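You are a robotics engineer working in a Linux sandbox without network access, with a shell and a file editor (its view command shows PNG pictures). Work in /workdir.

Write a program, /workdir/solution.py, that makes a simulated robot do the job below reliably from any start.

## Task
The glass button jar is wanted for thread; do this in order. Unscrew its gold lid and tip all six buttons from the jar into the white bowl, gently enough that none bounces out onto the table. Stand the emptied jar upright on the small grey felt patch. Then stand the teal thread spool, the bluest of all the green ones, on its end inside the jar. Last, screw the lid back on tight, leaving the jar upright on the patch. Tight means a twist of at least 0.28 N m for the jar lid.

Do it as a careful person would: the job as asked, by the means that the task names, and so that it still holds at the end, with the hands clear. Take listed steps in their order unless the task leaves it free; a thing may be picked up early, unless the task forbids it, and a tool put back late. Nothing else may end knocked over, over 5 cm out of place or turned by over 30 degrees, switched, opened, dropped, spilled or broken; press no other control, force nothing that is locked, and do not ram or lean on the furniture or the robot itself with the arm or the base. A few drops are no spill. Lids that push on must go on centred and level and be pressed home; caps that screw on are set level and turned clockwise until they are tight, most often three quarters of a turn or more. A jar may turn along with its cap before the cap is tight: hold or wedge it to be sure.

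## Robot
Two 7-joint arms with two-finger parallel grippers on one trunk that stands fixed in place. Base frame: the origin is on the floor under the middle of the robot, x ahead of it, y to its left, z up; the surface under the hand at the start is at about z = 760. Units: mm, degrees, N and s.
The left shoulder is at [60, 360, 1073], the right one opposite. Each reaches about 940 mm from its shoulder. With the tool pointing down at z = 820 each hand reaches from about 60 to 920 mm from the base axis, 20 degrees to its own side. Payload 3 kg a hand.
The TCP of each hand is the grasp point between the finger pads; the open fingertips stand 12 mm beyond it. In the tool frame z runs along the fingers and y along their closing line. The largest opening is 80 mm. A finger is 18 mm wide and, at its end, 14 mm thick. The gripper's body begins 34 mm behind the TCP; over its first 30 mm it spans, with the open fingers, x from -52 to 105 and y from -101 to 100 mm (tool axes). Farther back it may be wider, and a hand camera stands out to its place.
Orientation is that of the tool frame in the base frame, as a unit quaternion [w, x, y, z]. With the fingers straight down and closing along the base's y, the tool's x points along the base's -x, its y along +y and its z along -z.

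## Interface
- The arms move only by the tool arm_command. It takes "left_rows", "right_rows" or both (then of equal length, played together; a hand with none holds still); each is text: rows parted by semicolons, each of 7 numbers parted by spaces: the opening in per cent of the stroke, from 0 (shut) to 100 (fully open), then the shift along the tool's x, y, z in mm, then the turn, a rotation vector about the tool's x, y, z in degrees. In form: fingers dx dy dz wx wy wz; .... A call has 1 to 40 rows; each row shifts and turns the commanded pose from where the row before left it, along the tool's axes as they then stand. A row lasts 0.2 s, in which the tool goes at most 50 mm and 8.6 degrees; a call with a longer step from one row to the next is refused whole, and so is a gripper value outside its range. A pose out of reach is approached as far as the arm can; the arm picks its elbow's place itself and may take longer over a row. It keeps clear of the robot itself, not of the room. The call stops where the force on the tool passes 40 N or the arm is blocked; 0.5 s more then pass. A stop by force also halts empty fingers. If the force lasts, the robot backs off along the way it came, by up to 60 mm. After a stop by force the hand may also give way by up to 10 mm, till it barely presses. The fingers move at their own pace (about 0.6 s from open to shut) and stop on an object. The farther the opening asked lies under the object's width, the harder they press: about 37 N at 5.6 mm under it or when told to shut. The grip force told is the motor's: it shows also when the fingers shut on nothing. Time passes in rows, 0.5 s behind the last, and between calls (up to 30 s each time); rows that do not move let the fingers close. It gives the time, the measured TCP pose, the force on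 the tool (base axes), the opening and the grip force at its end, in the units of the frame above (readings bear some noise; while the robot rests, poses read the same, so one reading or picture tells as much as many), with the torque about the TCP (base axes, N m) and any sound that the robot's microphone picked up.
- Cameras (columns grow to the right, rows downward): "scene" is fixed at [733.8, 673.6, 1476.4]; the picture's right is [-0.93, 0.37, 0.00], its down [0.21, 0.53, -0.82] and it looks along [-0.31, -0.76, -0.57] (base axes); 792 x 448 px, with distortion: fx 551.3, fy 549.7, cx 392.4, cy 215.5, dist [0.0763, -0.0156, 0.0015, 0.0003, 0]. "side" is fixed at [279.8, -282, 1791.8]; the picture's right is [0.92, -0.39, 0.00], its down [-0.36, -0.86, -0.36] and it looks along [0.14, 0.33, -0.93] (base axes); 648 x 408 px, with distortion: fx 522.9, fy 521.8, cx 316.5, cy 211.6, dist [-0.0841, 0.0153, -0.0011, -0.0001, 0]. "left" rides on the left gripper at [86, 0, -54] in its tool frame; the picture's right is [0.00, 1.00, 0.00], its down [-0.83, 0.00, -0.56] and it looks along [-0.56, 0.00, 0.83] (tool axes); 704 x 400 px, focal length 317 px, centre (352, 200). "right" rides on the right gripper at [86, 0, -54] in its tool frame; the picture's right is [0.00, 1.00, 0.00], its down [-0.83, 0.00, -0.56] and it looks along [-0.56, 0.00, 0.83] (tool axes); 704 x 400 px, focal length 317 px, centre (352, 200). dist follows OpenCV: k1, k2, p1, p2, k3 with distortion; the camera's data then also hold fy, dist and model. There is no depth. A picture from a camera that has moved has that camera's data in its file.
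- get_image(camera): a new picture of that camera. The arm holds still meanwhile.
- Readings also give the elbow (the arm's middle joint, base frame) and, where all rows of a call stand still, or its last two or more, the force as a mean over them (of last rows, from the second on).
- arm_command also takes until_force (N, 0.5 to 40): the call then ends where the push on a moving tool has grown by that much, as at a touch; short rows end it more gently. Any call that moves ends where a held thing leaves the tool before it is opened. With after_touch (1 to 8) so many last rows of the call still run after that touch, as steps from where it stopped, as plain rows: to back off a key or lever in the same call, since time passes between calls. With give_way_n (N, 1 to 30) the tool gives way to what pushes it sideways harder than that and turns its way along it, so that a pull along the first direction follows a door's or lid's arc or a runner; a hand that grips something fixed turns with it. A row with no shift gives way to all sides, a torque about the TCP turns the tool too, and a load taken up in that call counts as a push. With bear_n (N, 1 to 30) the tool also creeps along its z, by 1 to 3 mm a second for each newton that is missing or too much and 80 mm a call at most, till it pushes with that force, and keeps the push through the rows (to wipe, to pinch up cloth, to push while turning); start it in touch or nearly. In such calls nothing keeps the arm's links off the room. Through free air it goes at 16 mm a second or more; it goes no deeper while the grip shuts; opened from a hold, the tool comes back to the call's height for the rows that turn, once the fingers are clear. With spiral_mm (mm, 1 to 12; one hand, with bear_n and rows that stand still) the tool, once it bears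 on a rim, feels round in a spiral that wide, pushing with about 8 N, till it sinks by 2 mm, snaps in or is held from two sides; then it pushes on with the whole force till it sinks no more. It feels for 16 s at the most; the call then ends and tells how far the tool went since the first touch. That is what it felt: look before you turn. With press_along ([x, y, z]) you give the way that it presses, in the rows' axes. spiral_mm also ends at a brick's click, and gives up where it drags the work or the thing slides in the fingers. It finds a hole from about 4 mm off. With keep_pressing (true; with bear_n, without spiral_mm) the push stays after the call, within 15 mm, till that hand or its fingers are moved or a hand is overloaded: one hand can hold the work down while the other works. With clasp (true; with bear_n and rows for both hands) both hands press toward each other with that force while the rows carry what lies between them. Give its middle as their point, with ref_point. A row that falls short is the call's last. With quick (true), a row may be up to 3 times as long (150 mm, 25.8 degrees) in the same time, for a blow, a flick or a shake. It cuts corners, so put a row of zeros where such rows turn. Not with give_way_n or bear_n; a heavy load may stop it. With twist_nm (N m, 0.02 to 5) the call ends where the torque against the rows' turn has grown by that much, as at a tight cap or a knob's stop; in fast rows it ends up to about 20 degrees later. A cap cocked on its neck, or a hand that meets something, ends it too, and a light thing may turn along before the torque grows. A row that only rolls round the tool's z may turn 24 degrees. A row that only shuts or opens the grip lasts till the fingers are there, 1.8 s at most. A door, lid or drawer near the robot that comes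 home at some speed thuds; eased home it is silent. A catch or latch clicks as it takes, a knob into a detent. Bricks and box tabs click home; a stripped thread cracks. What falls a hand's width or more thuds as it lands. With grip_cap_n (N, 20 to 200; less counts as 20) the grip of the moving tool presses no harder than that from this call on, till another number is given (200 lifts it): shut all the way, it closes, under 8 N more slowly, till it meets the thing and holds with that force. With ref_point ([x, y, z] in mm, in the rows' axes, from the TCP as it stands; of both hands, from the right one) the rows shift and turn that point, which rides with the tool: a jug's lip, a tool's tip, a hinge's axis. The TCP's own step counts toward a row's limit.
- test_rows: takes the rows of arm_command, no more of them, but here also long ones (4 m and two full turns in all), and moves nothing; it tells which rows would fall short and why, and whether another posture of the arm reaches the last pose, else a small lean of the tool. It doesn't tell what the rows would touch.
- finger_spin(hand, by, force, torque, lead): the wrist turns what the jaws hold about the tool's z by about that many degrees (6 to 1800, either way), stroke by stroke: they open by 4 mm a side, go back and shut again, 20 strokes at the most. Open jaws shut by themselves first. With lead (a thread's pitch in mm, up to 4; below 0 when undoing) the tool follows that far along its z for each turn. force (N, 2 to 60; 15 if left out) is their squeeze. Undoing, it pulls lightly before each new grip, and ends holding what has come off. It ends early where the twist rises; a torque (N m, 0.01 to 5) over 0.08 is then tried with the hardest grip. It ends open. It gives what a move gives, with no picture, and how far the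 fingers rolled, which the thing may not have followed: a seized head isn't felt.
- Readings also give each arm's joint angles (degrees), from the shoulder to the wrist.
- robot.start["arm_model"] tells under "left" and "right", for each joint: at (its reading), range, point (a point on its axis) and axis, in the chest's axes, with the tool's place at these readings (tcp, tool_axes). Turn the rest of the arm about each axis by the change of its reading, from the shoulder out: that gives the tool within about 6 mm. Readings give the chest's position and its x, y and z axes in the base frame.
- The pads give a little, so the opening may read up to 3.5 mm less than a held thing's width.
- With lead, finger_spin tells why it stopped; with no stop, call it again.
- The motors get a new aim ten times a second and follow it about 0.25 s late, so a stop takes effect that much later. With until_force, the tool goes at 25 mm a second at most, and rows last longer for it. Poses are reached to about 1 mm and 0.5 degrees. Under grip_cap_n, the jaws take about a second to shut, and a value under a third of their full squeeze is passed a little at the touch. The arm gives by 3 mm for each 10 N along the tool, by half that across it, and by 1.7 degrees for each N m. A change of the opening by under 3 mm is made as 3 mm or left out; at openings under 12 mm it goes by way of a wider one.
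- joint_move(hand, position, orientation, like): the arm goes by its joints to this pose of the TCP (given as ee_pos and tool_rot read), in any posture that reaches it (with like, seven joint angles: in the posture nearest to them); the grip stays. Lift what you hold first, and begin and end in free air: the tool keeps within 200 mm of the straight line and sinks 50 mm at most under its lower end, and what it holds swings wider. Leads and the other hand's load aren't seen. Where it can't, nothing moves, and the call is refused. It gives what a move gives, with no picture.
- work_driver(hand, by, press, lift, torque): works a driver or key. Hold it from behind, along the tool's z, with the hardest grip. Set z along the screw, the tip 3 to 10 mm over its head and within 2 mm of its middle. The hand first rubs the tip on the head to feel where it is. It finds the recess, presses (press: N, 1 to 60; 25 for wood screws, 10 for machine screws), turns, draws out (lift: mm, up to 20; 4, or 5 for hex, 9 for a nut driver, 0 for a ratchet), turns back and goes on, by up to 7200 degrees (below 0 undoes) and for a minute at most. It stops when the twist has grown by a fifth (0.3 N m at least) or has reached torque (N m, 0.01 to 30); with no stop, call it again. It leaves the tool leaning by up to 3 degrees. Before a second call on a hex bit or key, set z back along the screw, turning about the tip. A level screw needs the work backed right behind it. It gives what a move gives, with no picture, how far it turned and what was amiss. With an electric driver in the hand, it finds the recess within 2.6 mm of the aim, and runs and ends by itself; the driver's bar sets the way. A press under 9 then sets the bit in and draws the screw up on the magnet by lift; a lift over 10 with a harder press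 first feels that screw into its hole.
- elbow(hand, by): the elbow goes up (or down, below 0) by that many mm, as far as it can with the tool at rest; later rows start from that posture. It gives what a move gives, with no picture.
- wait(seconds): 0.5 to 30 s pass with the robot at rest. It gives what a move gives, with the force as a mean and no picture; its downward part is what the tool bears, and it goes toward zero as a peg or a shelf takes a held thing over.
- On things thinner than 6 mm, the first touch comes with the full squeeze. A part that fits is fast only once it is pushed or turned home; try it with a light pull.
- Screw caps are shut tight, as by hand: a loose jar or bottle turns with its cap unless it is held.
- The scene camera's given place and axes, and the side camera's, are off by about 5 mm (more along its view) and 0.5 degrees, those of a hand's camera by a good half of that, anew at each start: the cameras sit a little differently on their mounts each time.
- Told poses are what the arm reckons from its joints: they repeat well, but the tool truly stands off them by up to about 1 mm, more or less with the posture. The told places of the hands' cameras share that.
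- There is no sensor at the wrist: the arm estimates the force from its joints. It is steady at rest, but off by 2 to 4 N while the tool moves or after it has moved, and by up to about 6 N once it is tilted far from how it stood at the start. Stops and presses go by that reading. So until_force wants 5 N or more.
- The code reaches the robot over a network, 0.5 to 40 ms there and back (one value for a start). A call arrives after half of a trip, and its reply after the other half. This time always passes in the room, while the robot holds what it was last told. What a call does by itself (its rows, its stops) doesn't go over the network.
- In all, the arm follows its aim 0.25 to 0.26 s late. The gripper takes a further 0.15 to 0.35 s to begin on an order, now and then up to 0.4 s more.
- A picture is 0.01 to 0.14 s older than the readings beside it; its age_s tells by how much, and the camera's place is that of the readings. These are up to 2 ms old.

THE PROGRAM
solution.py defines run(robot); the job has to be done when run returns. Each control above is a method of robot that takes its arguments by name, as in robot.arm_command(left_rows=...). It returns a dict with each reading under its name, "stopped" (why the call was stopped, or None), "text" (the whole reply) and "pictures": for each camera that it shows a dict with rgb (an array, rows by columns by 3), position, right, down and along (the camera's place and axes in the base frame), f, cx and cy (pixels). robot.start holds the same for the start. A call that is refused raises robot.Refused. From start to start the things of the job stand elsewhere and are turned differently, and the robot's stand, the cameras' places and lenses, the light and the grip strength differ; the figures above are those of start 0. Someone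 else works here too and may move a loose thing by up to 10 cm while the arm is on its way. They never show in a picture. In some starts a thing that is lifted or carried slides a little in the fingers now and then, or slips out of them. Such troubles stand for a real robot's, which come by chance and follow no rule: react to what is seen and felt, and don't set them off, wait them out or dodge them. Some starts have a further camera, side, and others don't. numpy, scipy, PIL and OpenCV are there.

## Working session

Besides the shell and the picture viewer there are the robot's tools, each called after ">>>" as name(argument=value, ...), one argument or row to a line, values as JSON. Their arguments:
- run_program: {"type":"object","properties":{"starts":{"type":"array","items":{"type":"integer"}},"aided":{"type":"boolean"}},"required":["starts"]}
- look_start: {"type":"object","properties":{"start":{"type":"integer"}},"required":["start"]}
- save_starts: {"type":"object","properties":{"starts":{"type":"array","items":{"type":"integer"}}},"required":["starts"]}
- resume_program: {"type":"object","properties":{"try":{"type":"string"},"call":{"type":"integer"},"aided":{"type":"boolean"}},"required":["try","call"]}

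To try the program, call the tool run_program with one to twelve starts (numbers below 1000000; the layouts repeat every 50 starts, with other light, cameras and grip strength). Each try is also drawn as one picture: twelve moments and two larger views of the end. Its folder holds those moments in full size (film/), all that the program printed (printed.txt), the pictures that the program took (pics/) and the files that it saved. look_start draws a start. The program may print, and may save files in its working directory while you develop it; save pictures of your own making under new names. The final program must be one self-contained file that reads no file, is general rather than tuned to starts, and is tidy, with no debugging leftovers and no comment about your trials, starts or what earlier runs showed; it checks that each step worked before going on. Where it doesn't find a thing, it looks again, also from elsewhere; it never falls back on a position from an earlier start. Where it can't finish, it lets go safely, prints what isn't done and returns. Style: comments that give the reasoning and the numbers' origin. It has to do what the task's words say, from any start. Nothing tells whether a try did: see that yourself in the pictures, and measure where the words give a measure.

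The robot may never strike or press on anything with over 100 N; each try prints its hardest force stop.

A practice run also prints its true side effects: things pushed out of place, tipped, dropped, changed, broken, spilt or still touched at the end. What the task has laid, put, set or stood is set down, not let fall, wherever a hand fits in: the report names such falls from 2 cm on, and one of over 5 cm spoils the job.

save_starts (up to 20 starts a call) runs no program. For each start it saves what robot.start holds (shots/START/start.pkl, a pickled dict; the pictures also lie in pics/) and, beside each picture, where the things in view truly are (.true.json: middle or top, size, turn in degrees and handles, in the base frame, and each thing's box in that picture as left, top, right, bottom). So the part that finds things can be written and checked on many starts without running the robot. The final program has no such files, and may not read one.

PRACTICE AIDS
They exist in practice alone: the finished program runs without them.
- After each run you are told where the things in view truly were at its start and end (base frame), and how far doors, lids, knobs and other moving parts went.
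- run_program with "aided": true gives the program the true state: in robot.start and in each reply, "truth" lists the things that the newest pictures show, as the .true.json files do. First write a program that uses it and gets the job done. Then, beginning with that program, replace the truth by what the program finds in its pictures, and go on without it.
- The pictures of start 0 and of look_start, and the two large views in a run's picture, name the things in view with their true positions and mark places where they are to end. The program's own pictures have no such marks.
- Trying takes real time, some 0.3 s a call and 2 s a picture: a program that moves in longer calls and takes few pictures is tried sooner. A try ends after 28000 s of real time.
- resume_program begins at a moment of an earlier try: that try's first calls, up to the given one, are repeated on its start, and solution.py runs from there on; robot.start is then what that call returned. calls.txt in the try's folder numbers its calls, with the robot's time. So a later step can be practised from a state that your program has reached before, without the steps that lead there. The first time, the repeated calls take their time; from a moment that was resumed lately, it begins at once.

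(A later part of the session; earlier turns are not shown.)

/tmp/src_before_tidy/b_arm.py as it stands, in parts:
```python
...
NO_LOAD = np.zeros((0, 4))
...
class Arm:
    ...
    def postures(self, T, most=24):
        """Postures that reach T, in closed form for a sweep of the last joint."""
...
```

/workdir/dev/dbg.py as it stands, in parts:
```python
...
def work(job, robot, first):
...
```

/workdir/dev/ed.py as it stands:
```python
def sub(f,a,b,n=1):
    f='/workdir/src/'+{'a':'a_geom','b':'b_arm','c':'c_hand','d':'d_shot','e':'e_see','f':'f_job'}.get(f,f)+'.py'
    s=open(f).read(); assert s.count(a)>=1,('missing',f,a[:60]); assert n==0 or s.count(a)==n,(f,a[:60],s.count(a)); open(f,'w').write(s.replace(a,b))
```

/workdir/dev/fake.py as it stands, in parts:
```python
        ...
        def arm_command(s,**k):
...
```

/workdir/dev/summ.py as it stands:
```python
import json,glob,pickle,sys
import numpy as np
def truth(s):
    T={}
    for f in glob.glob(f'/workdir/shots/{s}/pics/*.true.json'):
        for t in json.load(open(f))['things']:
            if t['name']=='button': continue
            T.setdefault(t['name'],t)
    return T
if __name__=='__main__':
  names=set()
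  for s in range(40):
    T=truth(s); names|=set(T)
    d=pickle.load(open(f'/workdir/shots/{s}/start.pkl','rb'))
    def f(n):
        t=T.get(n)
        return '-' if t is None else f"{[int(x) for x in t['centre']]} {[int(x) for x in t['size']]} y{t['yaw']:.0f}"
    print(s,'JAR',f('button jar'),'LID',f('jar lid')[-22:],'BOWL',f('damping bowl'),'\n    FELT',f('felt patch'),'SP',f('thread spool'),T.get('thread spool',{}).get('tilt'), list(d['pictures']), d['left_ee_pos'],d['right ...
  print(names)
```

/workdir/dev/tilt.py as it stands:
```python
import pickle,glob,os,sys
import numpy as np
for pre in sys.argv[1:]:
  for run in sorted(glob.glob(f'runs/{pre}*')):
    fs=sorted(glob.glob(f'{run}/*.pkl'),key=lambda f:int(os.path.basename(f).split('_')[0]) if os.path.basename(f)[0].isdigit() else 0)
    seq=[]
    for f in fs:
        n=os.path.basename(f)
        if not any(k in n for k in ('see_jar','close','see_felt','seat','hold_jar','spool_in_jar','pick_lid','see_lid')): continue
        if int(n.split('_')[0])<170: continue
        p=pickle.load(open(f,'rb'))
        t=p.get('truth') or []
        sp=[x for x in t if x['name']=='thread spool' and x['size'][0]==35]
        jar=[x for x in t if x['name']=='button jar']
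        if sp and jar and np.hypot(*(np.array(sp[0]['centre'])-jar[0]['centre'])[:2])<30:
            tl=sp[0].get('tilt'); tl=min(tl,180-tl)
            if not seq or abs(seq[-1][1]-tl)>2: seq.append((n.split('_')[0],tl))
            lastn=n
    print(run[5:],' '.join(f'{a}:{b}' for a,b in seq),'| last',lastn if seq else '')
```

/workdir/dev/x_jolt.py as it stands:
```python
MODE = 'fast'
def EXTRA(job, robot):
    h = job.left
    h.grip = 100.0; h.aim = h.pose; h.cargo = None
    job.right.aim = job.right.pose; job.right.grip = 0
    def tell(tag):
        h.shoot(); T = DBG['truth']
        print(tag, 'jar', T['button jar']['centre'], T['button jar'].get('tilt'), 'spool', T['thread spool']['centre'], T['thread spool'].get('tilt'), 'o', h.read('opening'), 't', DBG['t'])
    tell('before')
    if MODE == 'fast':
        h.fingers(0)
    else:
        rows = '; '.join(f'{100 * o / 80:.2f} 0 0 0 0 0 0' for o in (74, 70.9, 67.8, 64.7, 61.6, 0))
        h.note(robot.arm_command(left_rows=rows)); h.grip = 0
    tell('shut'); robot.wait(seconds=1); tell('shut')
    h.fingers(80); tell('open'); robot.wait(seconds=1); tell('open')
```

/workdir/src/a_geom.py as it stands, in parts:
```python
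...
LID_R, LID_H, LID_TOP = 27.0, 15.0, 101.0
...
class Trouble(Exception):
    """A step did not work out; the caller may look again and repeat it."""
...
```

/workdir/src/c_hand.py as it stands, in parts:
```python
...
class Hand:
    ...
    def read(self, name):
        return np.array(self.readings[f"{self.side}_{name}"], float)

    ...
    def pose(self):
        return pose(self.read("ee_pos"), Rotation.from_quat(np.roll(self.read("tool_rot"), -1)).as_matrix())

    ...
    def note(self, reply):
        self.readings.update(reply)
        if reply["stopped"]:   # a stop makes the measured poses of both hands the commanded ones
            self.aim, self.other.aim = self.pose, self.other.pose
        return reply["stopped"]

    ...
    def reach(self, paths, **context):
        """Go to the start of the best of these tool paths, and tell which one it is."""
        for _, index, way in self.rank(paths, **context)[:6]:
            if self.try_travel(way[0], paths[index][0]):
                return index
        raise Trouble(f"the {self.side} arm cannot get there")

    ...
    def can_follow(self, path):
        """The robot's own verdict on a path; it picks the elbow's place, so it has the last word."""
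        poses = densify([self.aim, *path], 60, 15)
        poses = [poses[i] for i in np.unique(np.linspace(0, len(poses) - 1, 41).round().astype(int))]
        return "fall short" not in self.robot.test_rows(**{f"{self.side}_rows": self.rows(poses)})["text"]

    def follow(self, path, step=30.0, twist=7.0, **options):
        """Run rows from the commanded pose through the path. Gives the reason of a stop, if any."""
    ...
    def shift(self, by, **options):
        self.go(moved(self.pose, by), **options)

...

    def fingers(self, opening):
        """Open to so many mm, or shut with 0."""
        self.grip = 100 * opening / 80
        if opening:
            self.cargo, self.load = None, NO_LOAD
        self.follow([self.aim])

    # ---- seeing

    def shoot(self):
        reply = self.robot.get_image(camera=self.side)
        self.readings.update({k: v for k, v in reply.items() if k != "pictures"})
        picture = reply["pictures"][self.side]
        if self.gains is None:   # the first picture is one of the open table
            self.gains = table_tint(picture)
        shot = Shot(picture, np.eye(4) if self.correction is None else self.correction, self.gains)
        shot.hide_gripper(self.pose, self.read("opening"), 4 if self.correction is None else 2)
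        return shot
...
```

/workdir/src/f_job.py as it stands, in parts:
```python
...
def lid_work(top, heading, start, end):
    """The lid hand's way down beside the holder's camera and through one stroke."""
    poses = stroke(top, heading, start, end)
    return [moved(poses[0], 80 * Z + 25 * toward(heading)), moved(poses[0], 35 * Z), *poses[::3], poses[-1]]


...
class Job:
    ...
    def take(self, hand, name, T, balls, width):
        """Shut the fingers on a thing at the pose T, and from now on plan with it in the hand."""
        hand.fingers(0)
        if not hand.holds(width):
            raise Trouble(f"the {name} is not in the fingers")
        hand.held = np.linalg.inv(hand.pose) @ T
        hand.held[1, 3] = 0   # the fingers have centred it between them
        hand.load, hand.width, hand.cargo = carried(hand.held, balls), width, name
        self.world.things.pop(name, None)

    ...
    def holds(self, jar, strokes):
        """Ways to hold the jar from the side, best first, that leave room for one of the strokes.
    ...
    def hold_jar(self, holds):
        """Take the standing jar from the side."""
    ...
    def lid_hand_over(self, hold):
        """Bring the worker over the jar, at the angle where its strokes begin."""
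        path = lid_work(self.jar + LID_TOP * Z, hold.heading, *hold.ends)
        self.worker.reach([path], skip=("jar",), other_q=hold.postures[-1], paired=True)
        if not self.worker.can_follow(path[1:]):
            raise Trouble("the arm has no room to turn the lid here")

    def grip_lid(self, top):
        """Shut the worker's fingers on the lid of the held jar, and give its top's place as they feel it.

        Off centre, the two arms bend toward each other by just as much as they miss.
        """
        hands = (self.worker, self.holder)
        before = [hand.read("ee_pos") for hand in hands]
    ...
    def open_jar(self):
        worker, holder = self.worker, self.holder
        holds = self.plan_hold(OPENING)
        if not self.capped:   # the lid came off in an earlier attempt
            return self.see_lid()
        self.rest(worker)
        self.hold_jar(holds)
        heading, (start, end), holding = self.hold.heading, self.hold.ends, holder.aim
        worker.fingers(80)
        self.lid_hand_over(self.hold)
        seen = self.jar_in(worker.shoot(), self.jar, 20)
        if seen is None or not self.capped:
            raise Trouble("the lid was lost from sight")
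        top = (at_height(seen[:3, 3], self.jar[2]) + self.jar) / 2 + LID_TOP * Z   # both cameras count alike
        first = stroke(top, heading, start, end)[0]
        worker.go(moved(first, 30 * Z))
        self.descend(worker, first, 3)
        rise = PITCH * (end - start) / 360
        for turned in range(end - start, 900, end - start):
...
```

>>> resume_program(
  try="063_start151",
  call=336,
  aided=true,
)

```text
start 151: the program ran to its end; ended at 480 s after 9 calls; force stops 0; side effects: button jar/cap is still touched; picture: runs/065_start151/film.png
truly, at the start (base frame, mm): button jar middle [339.0, -18.0, 809.0], turned -24.0 degrees; damping bowl middle [372.0, -281.0, 786.0], turned 147.0 degrees; button middle [350.0, -10.0, 769.0], turned 96.0 degrees; button middle [326.0, -13.0, 769.0], turned 136.0 degrees; button middle [341.0, -32.0, 769.0], turned 176.0 degrees; felt patch middle [336.0, 448.0, 761.0], turned 133.0 degrees; thread spool middle [758.0, 139.0, 778.0], turned 31.0 degrees; snap press lever middle [762.0, -210.0, 1070.0], turned to -0.0 degrees (shut 0.0, open 32.0); press ram middle [822.0, -210.0, 922.0], slid to -0.0 (shut 0.0, open 39.0); sticky tape roll middle [692.0, -283.0, 805.0], turned -8.0 degrees; moss green thread spool middle [568.0, 278.0, 775.0], turned 34.0 degrees; forest green thread spool middle [601.0, 194.0, 775.0], turned 33.0 degrees; forest green thread spool middle [596.0, 295.0, 775.0], turned 33.0 degrees; forest green thread spool middle [628.0, 208.0, 775.0], turned 33.0 degrees; tape dispenser middle [670.0, -280.0, 787.0], turned -8.0 degrees; taped forest green thread spool middle [654.0, 226.0, 776.0], turned 33.0 degrees
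truly, at the end (base frame, mm): button jar middle [342.0, 447.0, 812.0], turned 111.0 degrees; damping bowl middle [372.0, -281.0, 786.0], turned 147.0 degrees; button middle [384.0, -296.0, 772.0], turned -120.0 degrees; button middle [375.0, -300.0, 769.0], turned -44.0 degrees; button middle [359.0, -289.0, 771.0], turned -81.0 degrees; button middle [364.0, -310.0, 776.0], turned 95.0 degrees; button middle [363.0, -267.0, 769.0], turned 53.0 degrees; button middle [353.0, -285.0, 773.0], turned -40.0 degrees; felt patch middle [337.0, 448.0, 761.0], turned 133.0 degrees; thread spool middle [342.0, 445.0, 795.0], turned -127.0 degrees; jar lid middle [336.0, 423.0, 937.0], turned 64.0 degrees; felt patch middle [571.0, 485.0, 761.0], turned -85.0 degrees; lint roller middle [619.0, 396.0, 785.0], turned 1.0 degrees; moss green thread spool middle [568.0, 278.0, 775.0], turned 34.0 degrees; forest green thread spool middle [596.0, 295.0, 775.0], turned 33.0 degrees; power switch middle [606.0, 661.0, 796.0], slid to 0.0 (shut 0.0, open 22.0)
truly, parts that move: snap press lever turns from 0 (shut) to 32 (open) degrees: -0 at the start, -0 to -0 on the way, -0 at the end; press ram slides from 0 (shut) to 39 (open) mm: -0 at the start, -0 to -0 on the way, -0 at the end; handwheel turns from 0 (shut) to 360 (open) degrees: -0 at the start, -0 to -0 on the way, -0 at the end; bobbin winder shaft turns from 0 (shut) to 360 (open) degrees: 0 at the start, 0 to 0 on the way, 0 at the end; lint roller drum turns from 0 (shut) to 360 (open) degrees: 0 at the start, 0 to 0 on the way, 0 at the end; stitch length dial turns from -60 (shut) to 60 (open) degrees: -20 at the start, -20 to -20 on the way, -20 at the end; stitch pattern dial turns from -60 (shut) to 60 (open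) degrees: -60 at the start, -60 to -60 on the way, -60 at the end; power switch slides from 0 (shut) to 22 (open) mm: 0 at the start, 0 to 0 on the way, 0 at the end
before jar [341.0, 447.0, 812.0] 0 spool [331.0, 447.0, 795.0] 0 o 79.8 t 0.0
shut jar [342.0, 447.0, 812.0] 0 spool [342.0, 445.0, 795.0] 19 o 61.6 t 475.8
shut jar [342.0, 447.0, 812.0] 0 spool [342.0, 445.0, 795.0] 19 o 61.6 t 477.4
open jar [342.0, 447.0, 812.0] 0 spool [342.0, 445.0, 795.0] 19 o 79.6 t 478.3
open jar [342.0, 447.0, 812.0] 0 spool [342.0, 445.0, 795.0] 19 o 79.6 t 479.8
```

```bash
cd /workdir && sed -i "s/^MODE = 'fast'/MODE = 'steps'/" dev/x_jolt.py && ./mk d runs/063_start151/state_299_close_jar.st close_jar dev/x_jolt.py
```

```text
2405 solution.py
```

>>> resume_program(
  try="063_start151",
  call=336,
  aided=true,
)

```text
start 151: the program ran to its end; ended at 481 s after 9 calls; force stops 0; side effects: button jar/cap is still touched; picture: runs/066_start151/film.png
truly, at the start (base frame, mm): button jar middle [339.0, -18.0, 809.0], turned -24.0 degrees; damping bowl middle [372.0, -281.0, 786.0], turned 147.0 degrees; button middle [350.0, -10.0, 769.0], turned 96.0 degrees; button middle [326.0, -13.0, 769.0], turned 136.0 degrees; button middle [341.0, -32.0, 769.0], turned 176.0 degrees; felt patch middle [336.0, 448.0, 761.0], turned 133.0 degrees; thread spool middle [758.0, 139.0, 778.0], turned 31.0 degrees; snap press lever middle [762.0, -210.0, 1070.0], turned to -0.0 degrees (shut 0.0, open 32.0); press ram middle [822.0, -210.0, 922.0], slid to -0.0 (shut 0.0, open 39.0); sticky tape roll middle [692.0, -283.0, 805.0], turned -8.0 degrees; moss green thread spool middle [568.0, 278.0, 775.0], turned 34.0 degrees; forest green thread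 spool middle [601.0, 194.0, 775.0], turned 33.0 degrees; forest green thread spool middle [596.0, 295.0, 775.0], turned 33.0 degrees; forest green thread spool middle [628.0, 208.0, 775.0], turned 33.0 degrees; tape dispenser middle [670.0, -280.0, 787.0], turned -8.0 degrees; taped forest green thread spool middle [654.0, 226.0, 776.0], turned 33.0 degrees
truly, at the end (base frame, mm): button jar middle [342.0, 447.0, 812.0], turned 112.0 degrees; damping bowl middle [372.0, -281.0, 786.0], turned 147.0 degrees; button middle [384.0, -296.0, 772.0], turned -120.0 degrees; button middle [375.0, -300.0, 769.0], turned -44.0 degrees; button middle [359.0, -289.0, 771.0], turned -81.0 degrees; button middle [364.0, -310.0, 776.0], turned 95.0 degrees; button middle [363.0, -267.0, 769.0], turned 53.0 degrees; button middle [353.0, -285.0, 773.0], turned -40.0 degrees; felt patch middle [336.0, 448.0, 761.0], turned 133.0 degrees; thread spool middle [332.0, 447.0, 795.0], turned -128.0 degrees; jar lid middle [336.0, 423.0, 937.0], turned 64.0 degrees; felt patch middle [571.0, 485.0, 761.0], turned -85.0 degrees; lint roller middle [619.0, 396.0, 785.0], turned 1.0 degrees; moss green thread spool middle [568.0, 278.0, 775.0], turned 34.0 degrees; forest green thread spool middle [596.0, 295.0, 775.0], turned 33.0 degrees; power switch middle [606.0, 661.0, 796.0], slid to 0.0 (shut 0.0, open 22.0)
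truly, parts that move: snap press lever turns from 0 (shut) to 32 (open) degrees: -0 at the start, -0 to -0 on the way, -0 at the end; press ram slides from 0 (shut) to 39 (open) mm: -0 at the start, -0 to -0 on the way, -0 at the end; power switch slides from 0 (shut) to 22 (open) mm: 0 at the start, 0 to 0 on the way, 0 at the end
before jar [341.0, 447.0, 812.0] 0 spool [331.0, 447.0, 795.0] 0 o 79.8 t 0.0
shut jar [342.0, 447.0, 812.0] 0 spool [332.0, 447.0, 795.0] 0 o 61.6 t 476.9
shut jar [342.0, 447.0, 812.0] 0 spool [332.0, 447.0, 795.0] 0 o 61.6 t 478.5
open jar [342.0, 447.0, 812.0] 0 spool [332.0, 447.0, 795.0] 0 o 79.6 t 479.6
open jar [342.0, 447.0, 812.0] 0 spool [332.0, 447.0, 795.0] 0 o 79.6 t 481.2
```

```bash
cd /workdir && cat > dev/x_jolt.py <<'E'
def EXTRA(job, robot):
    h = job.left
    h.grip = 100.0; h.aim = h.pose; h.cargo = None
    job.right.aim = job.right.pose; job.right.grip = 0
    def tell(tag):
        h.shoot(); T = DBG['truth']
        print(tag, 'jar', T['button jar']['centre'][:2], T['button jar'].get('tilt'), 'spool', T['thread spool']['centre'][:2], T['thread spool'].get('tilt'), 'o', h.read('opening'))
    y = h.pose[:3, 1] * np.sign(h.pose[0, 1])
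    for off in (0, 1.5, 2.5, 3.5, 5, -3, -5):
        h.shift(off * y, step=2)
        rows = '; '.join(f'{100 * o / 80:.2f} 0 0 0 0 0 0' for o in (76.9, 73.8, 70.7, 67.6, 64.5, 61.4, 0))
        h.note(robot.arm_command(left_rows=rows)); h.grip = 0
        tell(f'shut {off}')
        h.fingers(80)
E
./mk d runs/063_start151/state_299_close_jar.st close_jar dev/x_jolt.py
```

```text
2403 solution.py
```

>>> resume_program(
  try="063_start151",
  call=336,
  aided=true,
)

```text
start 151: the program ran to its end; ended at 506 s after 28 calls; force stops 0; side effects: button jar/cap is still touched; picture: runs/067_start151/film.png
truly, at the start (base frame, mm): button jar middle [339.0, -18.0, 809.0], turned -24.0 degrees; damping bowl middle [372.0, -281.0, 786.0], turned 147.0 degrees; button middle [350.0, -10.0, 769.0], turned 96.0 degrees; button middle [326.0, -13.0, 769.0], turned 136.0 degrees; button middle [341.0, -32.0, 769.0], turned 176.0 degrees; felt patch middle [336.0, 448.0, 761.0], turned 133.0 degrees; thread spool middle [758.0, 139.0, 778.0], turned 31.0 degrees; snap press lever middle [762.0, -210.0, 1070.0], turned to -0.0 degrees (shut 0.0, open 32.0); press ram middle [822.0, -210.0, 922.0], slid to -0.0 (shut 0.0, open 39.0); sticky tape roll middle [692.0, -283.0, 805.0], turned -8.0 degrees; moss green thread spool middle [568.0, 278.0, 775.0], turned 34.0 degrees; forest green thread spool middle [601.0, 194.0, 775.0], turned 33.0 degrees; forest green thread spool middle [596.0, 295.0, 775.0], turned 33.0 degrees; forest green thread spool middle [628.0, 208.0, 775.0], turned 33.0 degrees; tape dispenser middle [670.0, -280.0, 787.0], turned -8.0 degrees; taped forest green thread spool middle [654.0, 226.0, 776.0],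 turned 33.0 degrees
truly, at the end (base frame, mm): button jar middle [346.0, 445.0, 812.0], turned 115.0 degrees; damping bowl middle [372.0, -281.0, 786.0], turned 147.0 degrees; button middle [384.0, -296.0, 772.0], turned -120.0 degrees; button middle [375.0, -300.0, 769.0], turned -44.0 degrees; button middle [359.0, -289.0, 771.0], turned -81.0 degrees; button middle [364.0, -310.0, 776.0], turned 95.0 degrees; button middle [363.0, -267.0, 769.0], turned 53.0 degrees; button middle [353.0, -285.0, 773.0], turned -40.0 degrees; felt patch middle [337.0, 448.0, 761.0], turned 133.0 degrees; thread spool middle [336.0, 444.0, 795.0], turned -123.0 degrees; jar lid middle [336.0, 423.0, 937.0], turned 64.0 degrees; felt patch middle [571.0, 485.0, 761.0], turned -85.0 degrees; lint roller middle [619.0, 396.0, 785.0], turned 1.0 degrees; moss green thread spool middle [568.0, 278.0, 775.0], turned 34.0 degrees; forest green thread spool middle [596.0, 295.0, 775.0], turned 33.0 degrees; power switch middle [606.0, 661.0, 796.0], slid to 0.0 (shut 0.0, open 22.0)
truly, parts that move: snap press lever turns from 0 (shut) to 32 (open) degrees: -0 at the start, -0 to -0 on the way, -0 at the end; press ram slides from 0 (shut) to 39 (open) mm: -0 at the start, -0 to -0 on the way, -0 at the end; power switch slides from 0 (shut) to 22 (open) mm: 0 at the start, 0 to 0 on the way, 0 at the end
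shut 0 jar [342.0, 447.0] 0 spool [332.0, 447.0] 0 o 61.6
shut 1.5 jar [343.0, 447.0] 0 spool [333.0, 446.0] 0 o 61.6
shut 2.5 jar [346.0, 446.0] 0 spool [335.0, 445.0] 0 o 61.6
shut 3.5 jar [349.0, 444.0] 0 spool [339.0, 444.0] 0 o 61.6
shut 5 jar [354.0, 443.0] 0 spool [344.0, 442.0] 0 o 61.4
shut -3 jar [351.0, 444.0] 0 spool [341.0, 443.0] 0 o 61.4
shut -5 jar [346.0, 445.0] 0 spool [336.0, 444.0] 0 o 61.4
```

```bash
cd /workdir && cat > /tmp/e1.py <<'E'
exec(open('dev/ed.py').read())
sub('c','''    def fingers(self, opening):
        """Open to so many mm, or shut with 0."""
        self.grip = 100 * opening / 80
        if opening:
            self.cargo, self.load = None, NO_LOAD
        self.follow([self.aim])
''','''    def fingers(self, opening):
        """Open to so many mm, or shut with 0."""
        self.grip = 100 * opening / 80
        if opening:
            self.cargo, self.load = None, NO_LOAD
        self.follow([self.aim])

    def shut_on(self, width):
        """Shut the fingers on a thing this wide, in their smallest steps of 3 mm.

        At their own pace they would jolt it if it is off centre, enough to topple a spool in the jar.
        """
        openings = [*np.arange(self.read("opening") - 3.1, width - 3, -3.1), 0]
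        rows = "; ".join(f"{100 * opening / 80:.2f} 0 0 0 0 0 0" for opening in openings)
        self.grip = 0.0
        self.note(self.robot.arm_command(**{f"{self.side}_rows": rows}))
''')
sub('f','''        hand.fingers(0)
        if not hand.holds(width):''','''        hand.shut_on(width)
        if not hand.holds(width):''')
sub('f','''        """Bring the worker over the jar, at the angle where its strokes begin."""
        path = lid_work(self.jar + LID_TOP * Z, hold.heading, *hold.ends)
        self.worker.reach([path], skip=("jar",), other_q=hold.postures[-1], paired=True)
        if not self.worker.can_follow(path[1:]):
            raise Trouble("the arm has no room to turn the lid here")
''','''        """Bring the worker over the jar, at the angle where its strokes begin.

        Gives the hold, with its strokes cut short if the robot finds no room for their last part.
        """
        work, (start, end) = partial(lid_work, self.jar + LID_TOP * Z, hold.heading), hold.ends
        self.worker.reach([work(start, end)], skip=("jar",), other_q=hold.postures[-1], paired=True)
        for length in range(abs(end - start), 30, -15):
            ends = start, start + length * (1 if end > start else -1)
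            if self.worker.can_follow(work(*ends)[1:]):
                return hold._replace(ends=ends)
        raise Trouble("the arm has no room to turn the lid here")
''')
sub('f','''        heading, (start, end), holding = self.hold.heading, self.hold.ends, holder.aim
        worker.fingers(80)
        self.lid_hand_over(self.hold)
''','''        holding = holder.aim
        worker.fingers(80)
        self.hold = self.lid_hand_over(self.hold)
        heading, (start, end) = self.hold.heading, self.hold.ends
''')
sub('f','''        self.hold_jar(holds)
        self.lid_hand_over(self.hold)
        if self.capped:''','''        self.hold_jar(holds)
        self.hold = self.lid_hand_over(self.hold)
        if self.capped:''')
E
python3 /tmp/e1.py && ./mk d && python3 dev/fake.py 0 1 2>&1 | tail -3; ./mk d runs/063_start151/state_356_close_jar.st close_jar
```

```text
2404 solution.py
0: t 235 cpu 20 calls 187 felt [  -9. -135.] tilt 35 fall 0 turn 0 | While unscrewing the lid: the jar is not in the fingers / Not done: unscrewing the lid, tipping the buttons into the bowl, standing the emptied jar on the felt, standing the spool in the jar, screwing the lid on, leaving the jar on the felt
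1: t 244 cpu 22 calls 195 felt [314. 336.] tilt 36 fall 0 turn 0 | While unscrewing the lid: the jar is not in the fingers / Not done: unscrewing the lid, tipping the buttons into the bowl, standing the emptied jar on the felt, standing the spool in the jar, screwing the lid on, leaving the jar on the felt
2406 solution.py
```

>>> resume_program(
  try="063_start151",
  call=356,
  aided=true,
)

```text
start 151: the program ran to its end; ended at 710 s after 132 calls; force stops 0; side effects: none; picture: runs/068_start151/film.png
truly, at the start (base frame, mm): button jar middle [339.0, -18.0, 809.0], turned -24.0 degrees; damping bowl middle [372.0, -281.0, 786.0], turned 147.0 degrees; button middle [350.0, -10.0, 769.0], turned 96.0 degrees; button middle [326.0, -13.0, 769.0], turned 136.0 degrees; button middle [341.0, -32.0, 769.0], turned 176.0 degrees; felt patch middle [336.0, 448.0, 761.0], turned 133.0 degrees; thread spool middle [758.0, 139.0, 778.0], turned 31.0 degrees; snap press lever middle [762.0, -210.0, 1070.0], turned to -0.0 degrees (shut 0.0, open 32.0); press ram middle [822.0, -210.0, 922.0], slid to -0.0 (shut 0.0, open 39.0); sticky tape roll middle [692.0, -283.0, 805.0], turned -8.0 degrees; moss green thread spool middle [568.0, 278.0, 775.0], turned 34.0 degrees; forest green thread spool middle [601.0, 194.0, 775.0], turned 33.0 degrees; forest green thread spool middle [596.0, 295.0, 775.0], turned 33.0 degrees; forest green thread spool middle [628.0, 208.0, 775.0], turned 33.0 degrees; tape dispenser middle [670.0, -280.0, 787.0], turned -8.0 degrees; taped forest green thread spool middle [654.0, 226.0, 776.0], turned 33.0 degrees
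truly, at the end (base frame, mm): button jar middle [345.0, 448.0, 812.0], turned 110.0 degrees; damping bowl middle [372.0, -281.0, 786.0], turned 147.0 degrees; button middle [384.0, -296.0, 772.0], turned -120.0 degrees; button middle [375.0, -300.0, 769.0], turned -44.0 degrees; button middle [359.0, -289.0, 771.0], turned -81.0 degrees; button middle [364.0, -310.0, 776.0], turned 95.0 degrees; button middle [363.0, -267.0, 769.0], turned 53.0 degrees; button middle [353.0, -285.0, 773.0], turned -40.0 degrees; felt patch middle [338.0, 448.0, 761.0], turned 133.0 degrees; thread spool middle [334.0, 450.0, 795.0], turned -124.0 degrees; jar lid middle [345.0, 448.0, 857.0], turned 143.0 degrees; stitch length dial middle [644.0, 651.0, 978.0], turned to -20.0 degrees (shut -60.0, open 60.0); bobbin winder shaft middle [695.0, 640.0, 1039.0], turned to 0.0 degrees (shut 0.0, open 360.0); bobbin winder lever middle [687.0, 692.0, 1043.0], slid to 0.0 (shut 0.0, open 20.0); handwheel middle [705.0, 581.0, 975.0], turned to -0.0 degrees (shut 0.0, open 360.0)
truly, parts that move: snap press lever turns from 0 (shut) to 32 (open) degrees: -0 at the start, -0 to -0 on the way, -0 at the end; press ram slides from 0 (shut) to 39 (open) mm: -0 at the start, -0 to -0 on the way, -0 at the end; power switch slides from 0 (shut) to 22 (open) mm: 0 at the start, 0 to 0 on the way, 0 at the end; stitch pattern dial turns from -60 (shut) to 60 (open) degrees: -60 at the start, -60 to -60 on the way, -60 at the end; stitch length dial turns from -60 (shut) to 60 (open) degrees: -20 at the start, -20 to -20 on the way, -20 at the end; handwheel turns from 0 (shut) to 360 (open) degrees: -0 at the start, -0 to -0 on the way, -0 at the end; bobbin winder shaft turns from 0 (shut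) to 360 (open) degrees: 0 at the start, 0 to 0 on the way, 0 at the end; bobbin winder lever slides from 0 (shut) to 20 (open) mm: 0 at the start, 0 to 0 on the way, 0 at the end
The lid is tightened to about 0.66 N m.
Done.
```

```bash
cd /workdir && python3 dev/tilt.py 068; grep -n "!!\|test_rows\|STOP\|lid_hand_over\|screw_down" runs/068_start151/log.txt | cut -c1-170; grep -n "grip\|opening" dev/fake.py | head -30
```

```text
068_start151 359:19 387:0 | last 486_see_jar_left.pkl
81: 389  558.8           STOP arm_command stopped in row 18 (right hand): the force on the tool changed by as much as was asked; the commanded pose now lies on the row's 
157: 415  596.4   lid_hand_over [5]
160: 418  599.9   <lid_hand_over -> [5]  
179: 430  612.2   lid_hand_over [5]
182: 432  613.1     test_rows: right hand would fall short: row 8 (row 8: the arm would meet the other arm; short by 0.0 mm and 5.0 degrees; no clear posture reaches the 
183: 433  613.1   <lid_hand_over -> [5]  
193: 440  620.5     STOP arm_command stopped in row 18 (right hand): the force on the tool changed by as much as was asked; the commanded pose now lies on the row's line,
197: 441  621.6   screw_down [346.3 448.3 866.8]
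213: 459  663.0     STOP arm_command stopped in row 14 (right hand): the torque grew by the amount asked; the commanded pose is now the measured one F [1.0, 0.8, 2.1] [3.
218: 464  671.9     STOP arm_command stopped in row 3 (right hand): the torque grew by the amount asked; the commanded pose is now the measured one F [0.9, 1.6, 3.5] [0.4
220: 470  679.0   <screw_down -> 0.66  
30:            r.update({s+'_ee_pos':a.T[:3,3].round(1).tolist(),s+'_tool_rot':np.roll(Rotation.from_matrix(a.T[:3,:3]).as_quat(),1).tolist(),s+'_opening':a.open,s+'_joint angles':np.degrees(a.q).tolist(),s+'_force':[0,0,0],s+'_moment':[0,0,(1 if a.hold=='lid' else -1)*np.clip((-St['turn']+25)/25,0,1)*(St['on'] and any(x.hold=='lid' for x in A.values()) and St.get('off',False))]})
```

```bash
cd /workdir && grep -n "a.open\|a.hold" dev/fake.py | cut -c1-220
```

```text
23:        a=A[s]=H(); a.arm=Arm(start,s); a.q=np.radians(start[s+'_joint angles']); a.T=a.arm.tcp(a.q); a.open=80; a.hold=None
30:            r.update({s+'_ee_pos':a.T[:3,3].round(1).tolist(),s+'_tool_rot':np.roll(Rotation.from_matrix(a.T[:3,:3]).as_quat(),1).tolist(),s+'_opening':a.open,s+'_joint angles':np.degrees(a.q).tolist(),s+'_force':[0,0
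33:        if a.hold=='lid' and St['on'] and jarheld(a): St['turn']=max(0,St['turn']+(heading_of(Tn[:3,1])-heading_of(a.T[:3,1])+180)%360-180)
35:        if a.hold:
36:            k='jar' if a.hold=='lid' and St['on'] and not jarheld(a) else a.hold
44:        if a.hold=='lid' and St['on'] and jarheld(a):
47:        if not a.hold: return a.open<1 and min((PAD_CORNERS@Tn[:3,:3].T+Tn[:3,3])[:,2])<795
48:        k='jar' if a.hold=='lid' and St['on'] else a.hold
70:                if a.hold=='spool' and apart(O['spool'][:3,3],O['jar'][:3,3])<4: St['injar']=True; St['fall']=O['spool'][2,3]-O['jar'][2,3]-32
71:                a.hold=None; a.open=g
72:            elif a.open>0 and not a.hold:
74:                a.hold=next((k for k,z,r in(('lid',-2,10),('jar',53,12),('jar',98,8),('spool',0,30)) if near(k,z)<r),None)
75:                a.open=(48 if a.hold=='jar' and a.T[2,3]>850 else W[a.hold]) if a.hold else 0; a.rel={k:np.linalg.inv(a.T)@O[k] for k in O}
79:                if a.open<1 and not a.hold and a.T[2,3]<815 and abs(Tn[2,3]-a.T[2,3])<.1 and apart(Tn[:3,3],O['spool'][:3,3])<60:
```

```bash
cd /workdir && sed -n 62,77p dev/fake.py | cut -c1-200
```

```text
            way,miss=a.arm.track(a.q[None],np.array([P])); return a,rows,P,way[0],miss[0]
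        def test_rows(s,**k): return dict(text='fall short' if s.path(k)[4]>8 else 'ok')
        def arm_command(s,**k):
            a,rows,P,way,miss=s.path(k); St['t']+=.5+.2*len(rows)
            if np.linalg.norm(rows[:,1:4],axis=1).max()>50 or np.linalg.norm(rows[:,4:],axis=1).max()>8.6: raise s.Refused('step')
            if miss>8: a.q=way[-1]; setpose(a,a.arm.tcp(a.q)); return reply(text='out of reach')
            g=rows[0,0]*.8
            if g>0:
                if a.hold=='spool' and apart(O['spool'][:3,3],O['jar'][:3,3])<4: St['injar']=True; St['fall']=O['spool'][2,3]-O['jar'][2,3]-32
                a.hold=None; a.open=g
            elif a.open>0 and not a.hold:
                near=lambda k,z:np.linalg.norm((O[k]@(0,0,z,1))[:3]-a.T[:3,3])
                a.hold=next((k for k,z,r in(('lid',-2,10),('jar',53,12),('jar',98,8),('spool',0,30)) if near(k,z)<r),None)
                a.open=(48 if a.hold=='jar' and a.T[2,3]>850 else W[a.hold]) if a.hold else 0; a.rel={k:np.linalg.inv(a.T)@O[k] for k in O}
            for Tn,q in zip(P,way):
                if 'until_force' in k and touch(a,Tn): return reply('touch')
```

```bash
cd /workdir && sed -i 's/g=rows\[0,0\]\*.8/g=rows[-1,0]*.8/' dev/fake.py && ./mk d && python3 dev/fake.py 0 1 2>&1 | tail -3
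```

```text
2404 solution.py
0: t 475 cpu 5 calls 321 felt [0. 0.] tilt 170 fall 56 turn 9 | Done.
1: t 515 cpu 6 calls 352 felt [-0.  0.] tilt 170 fall 56 turn 10 | Done.
```

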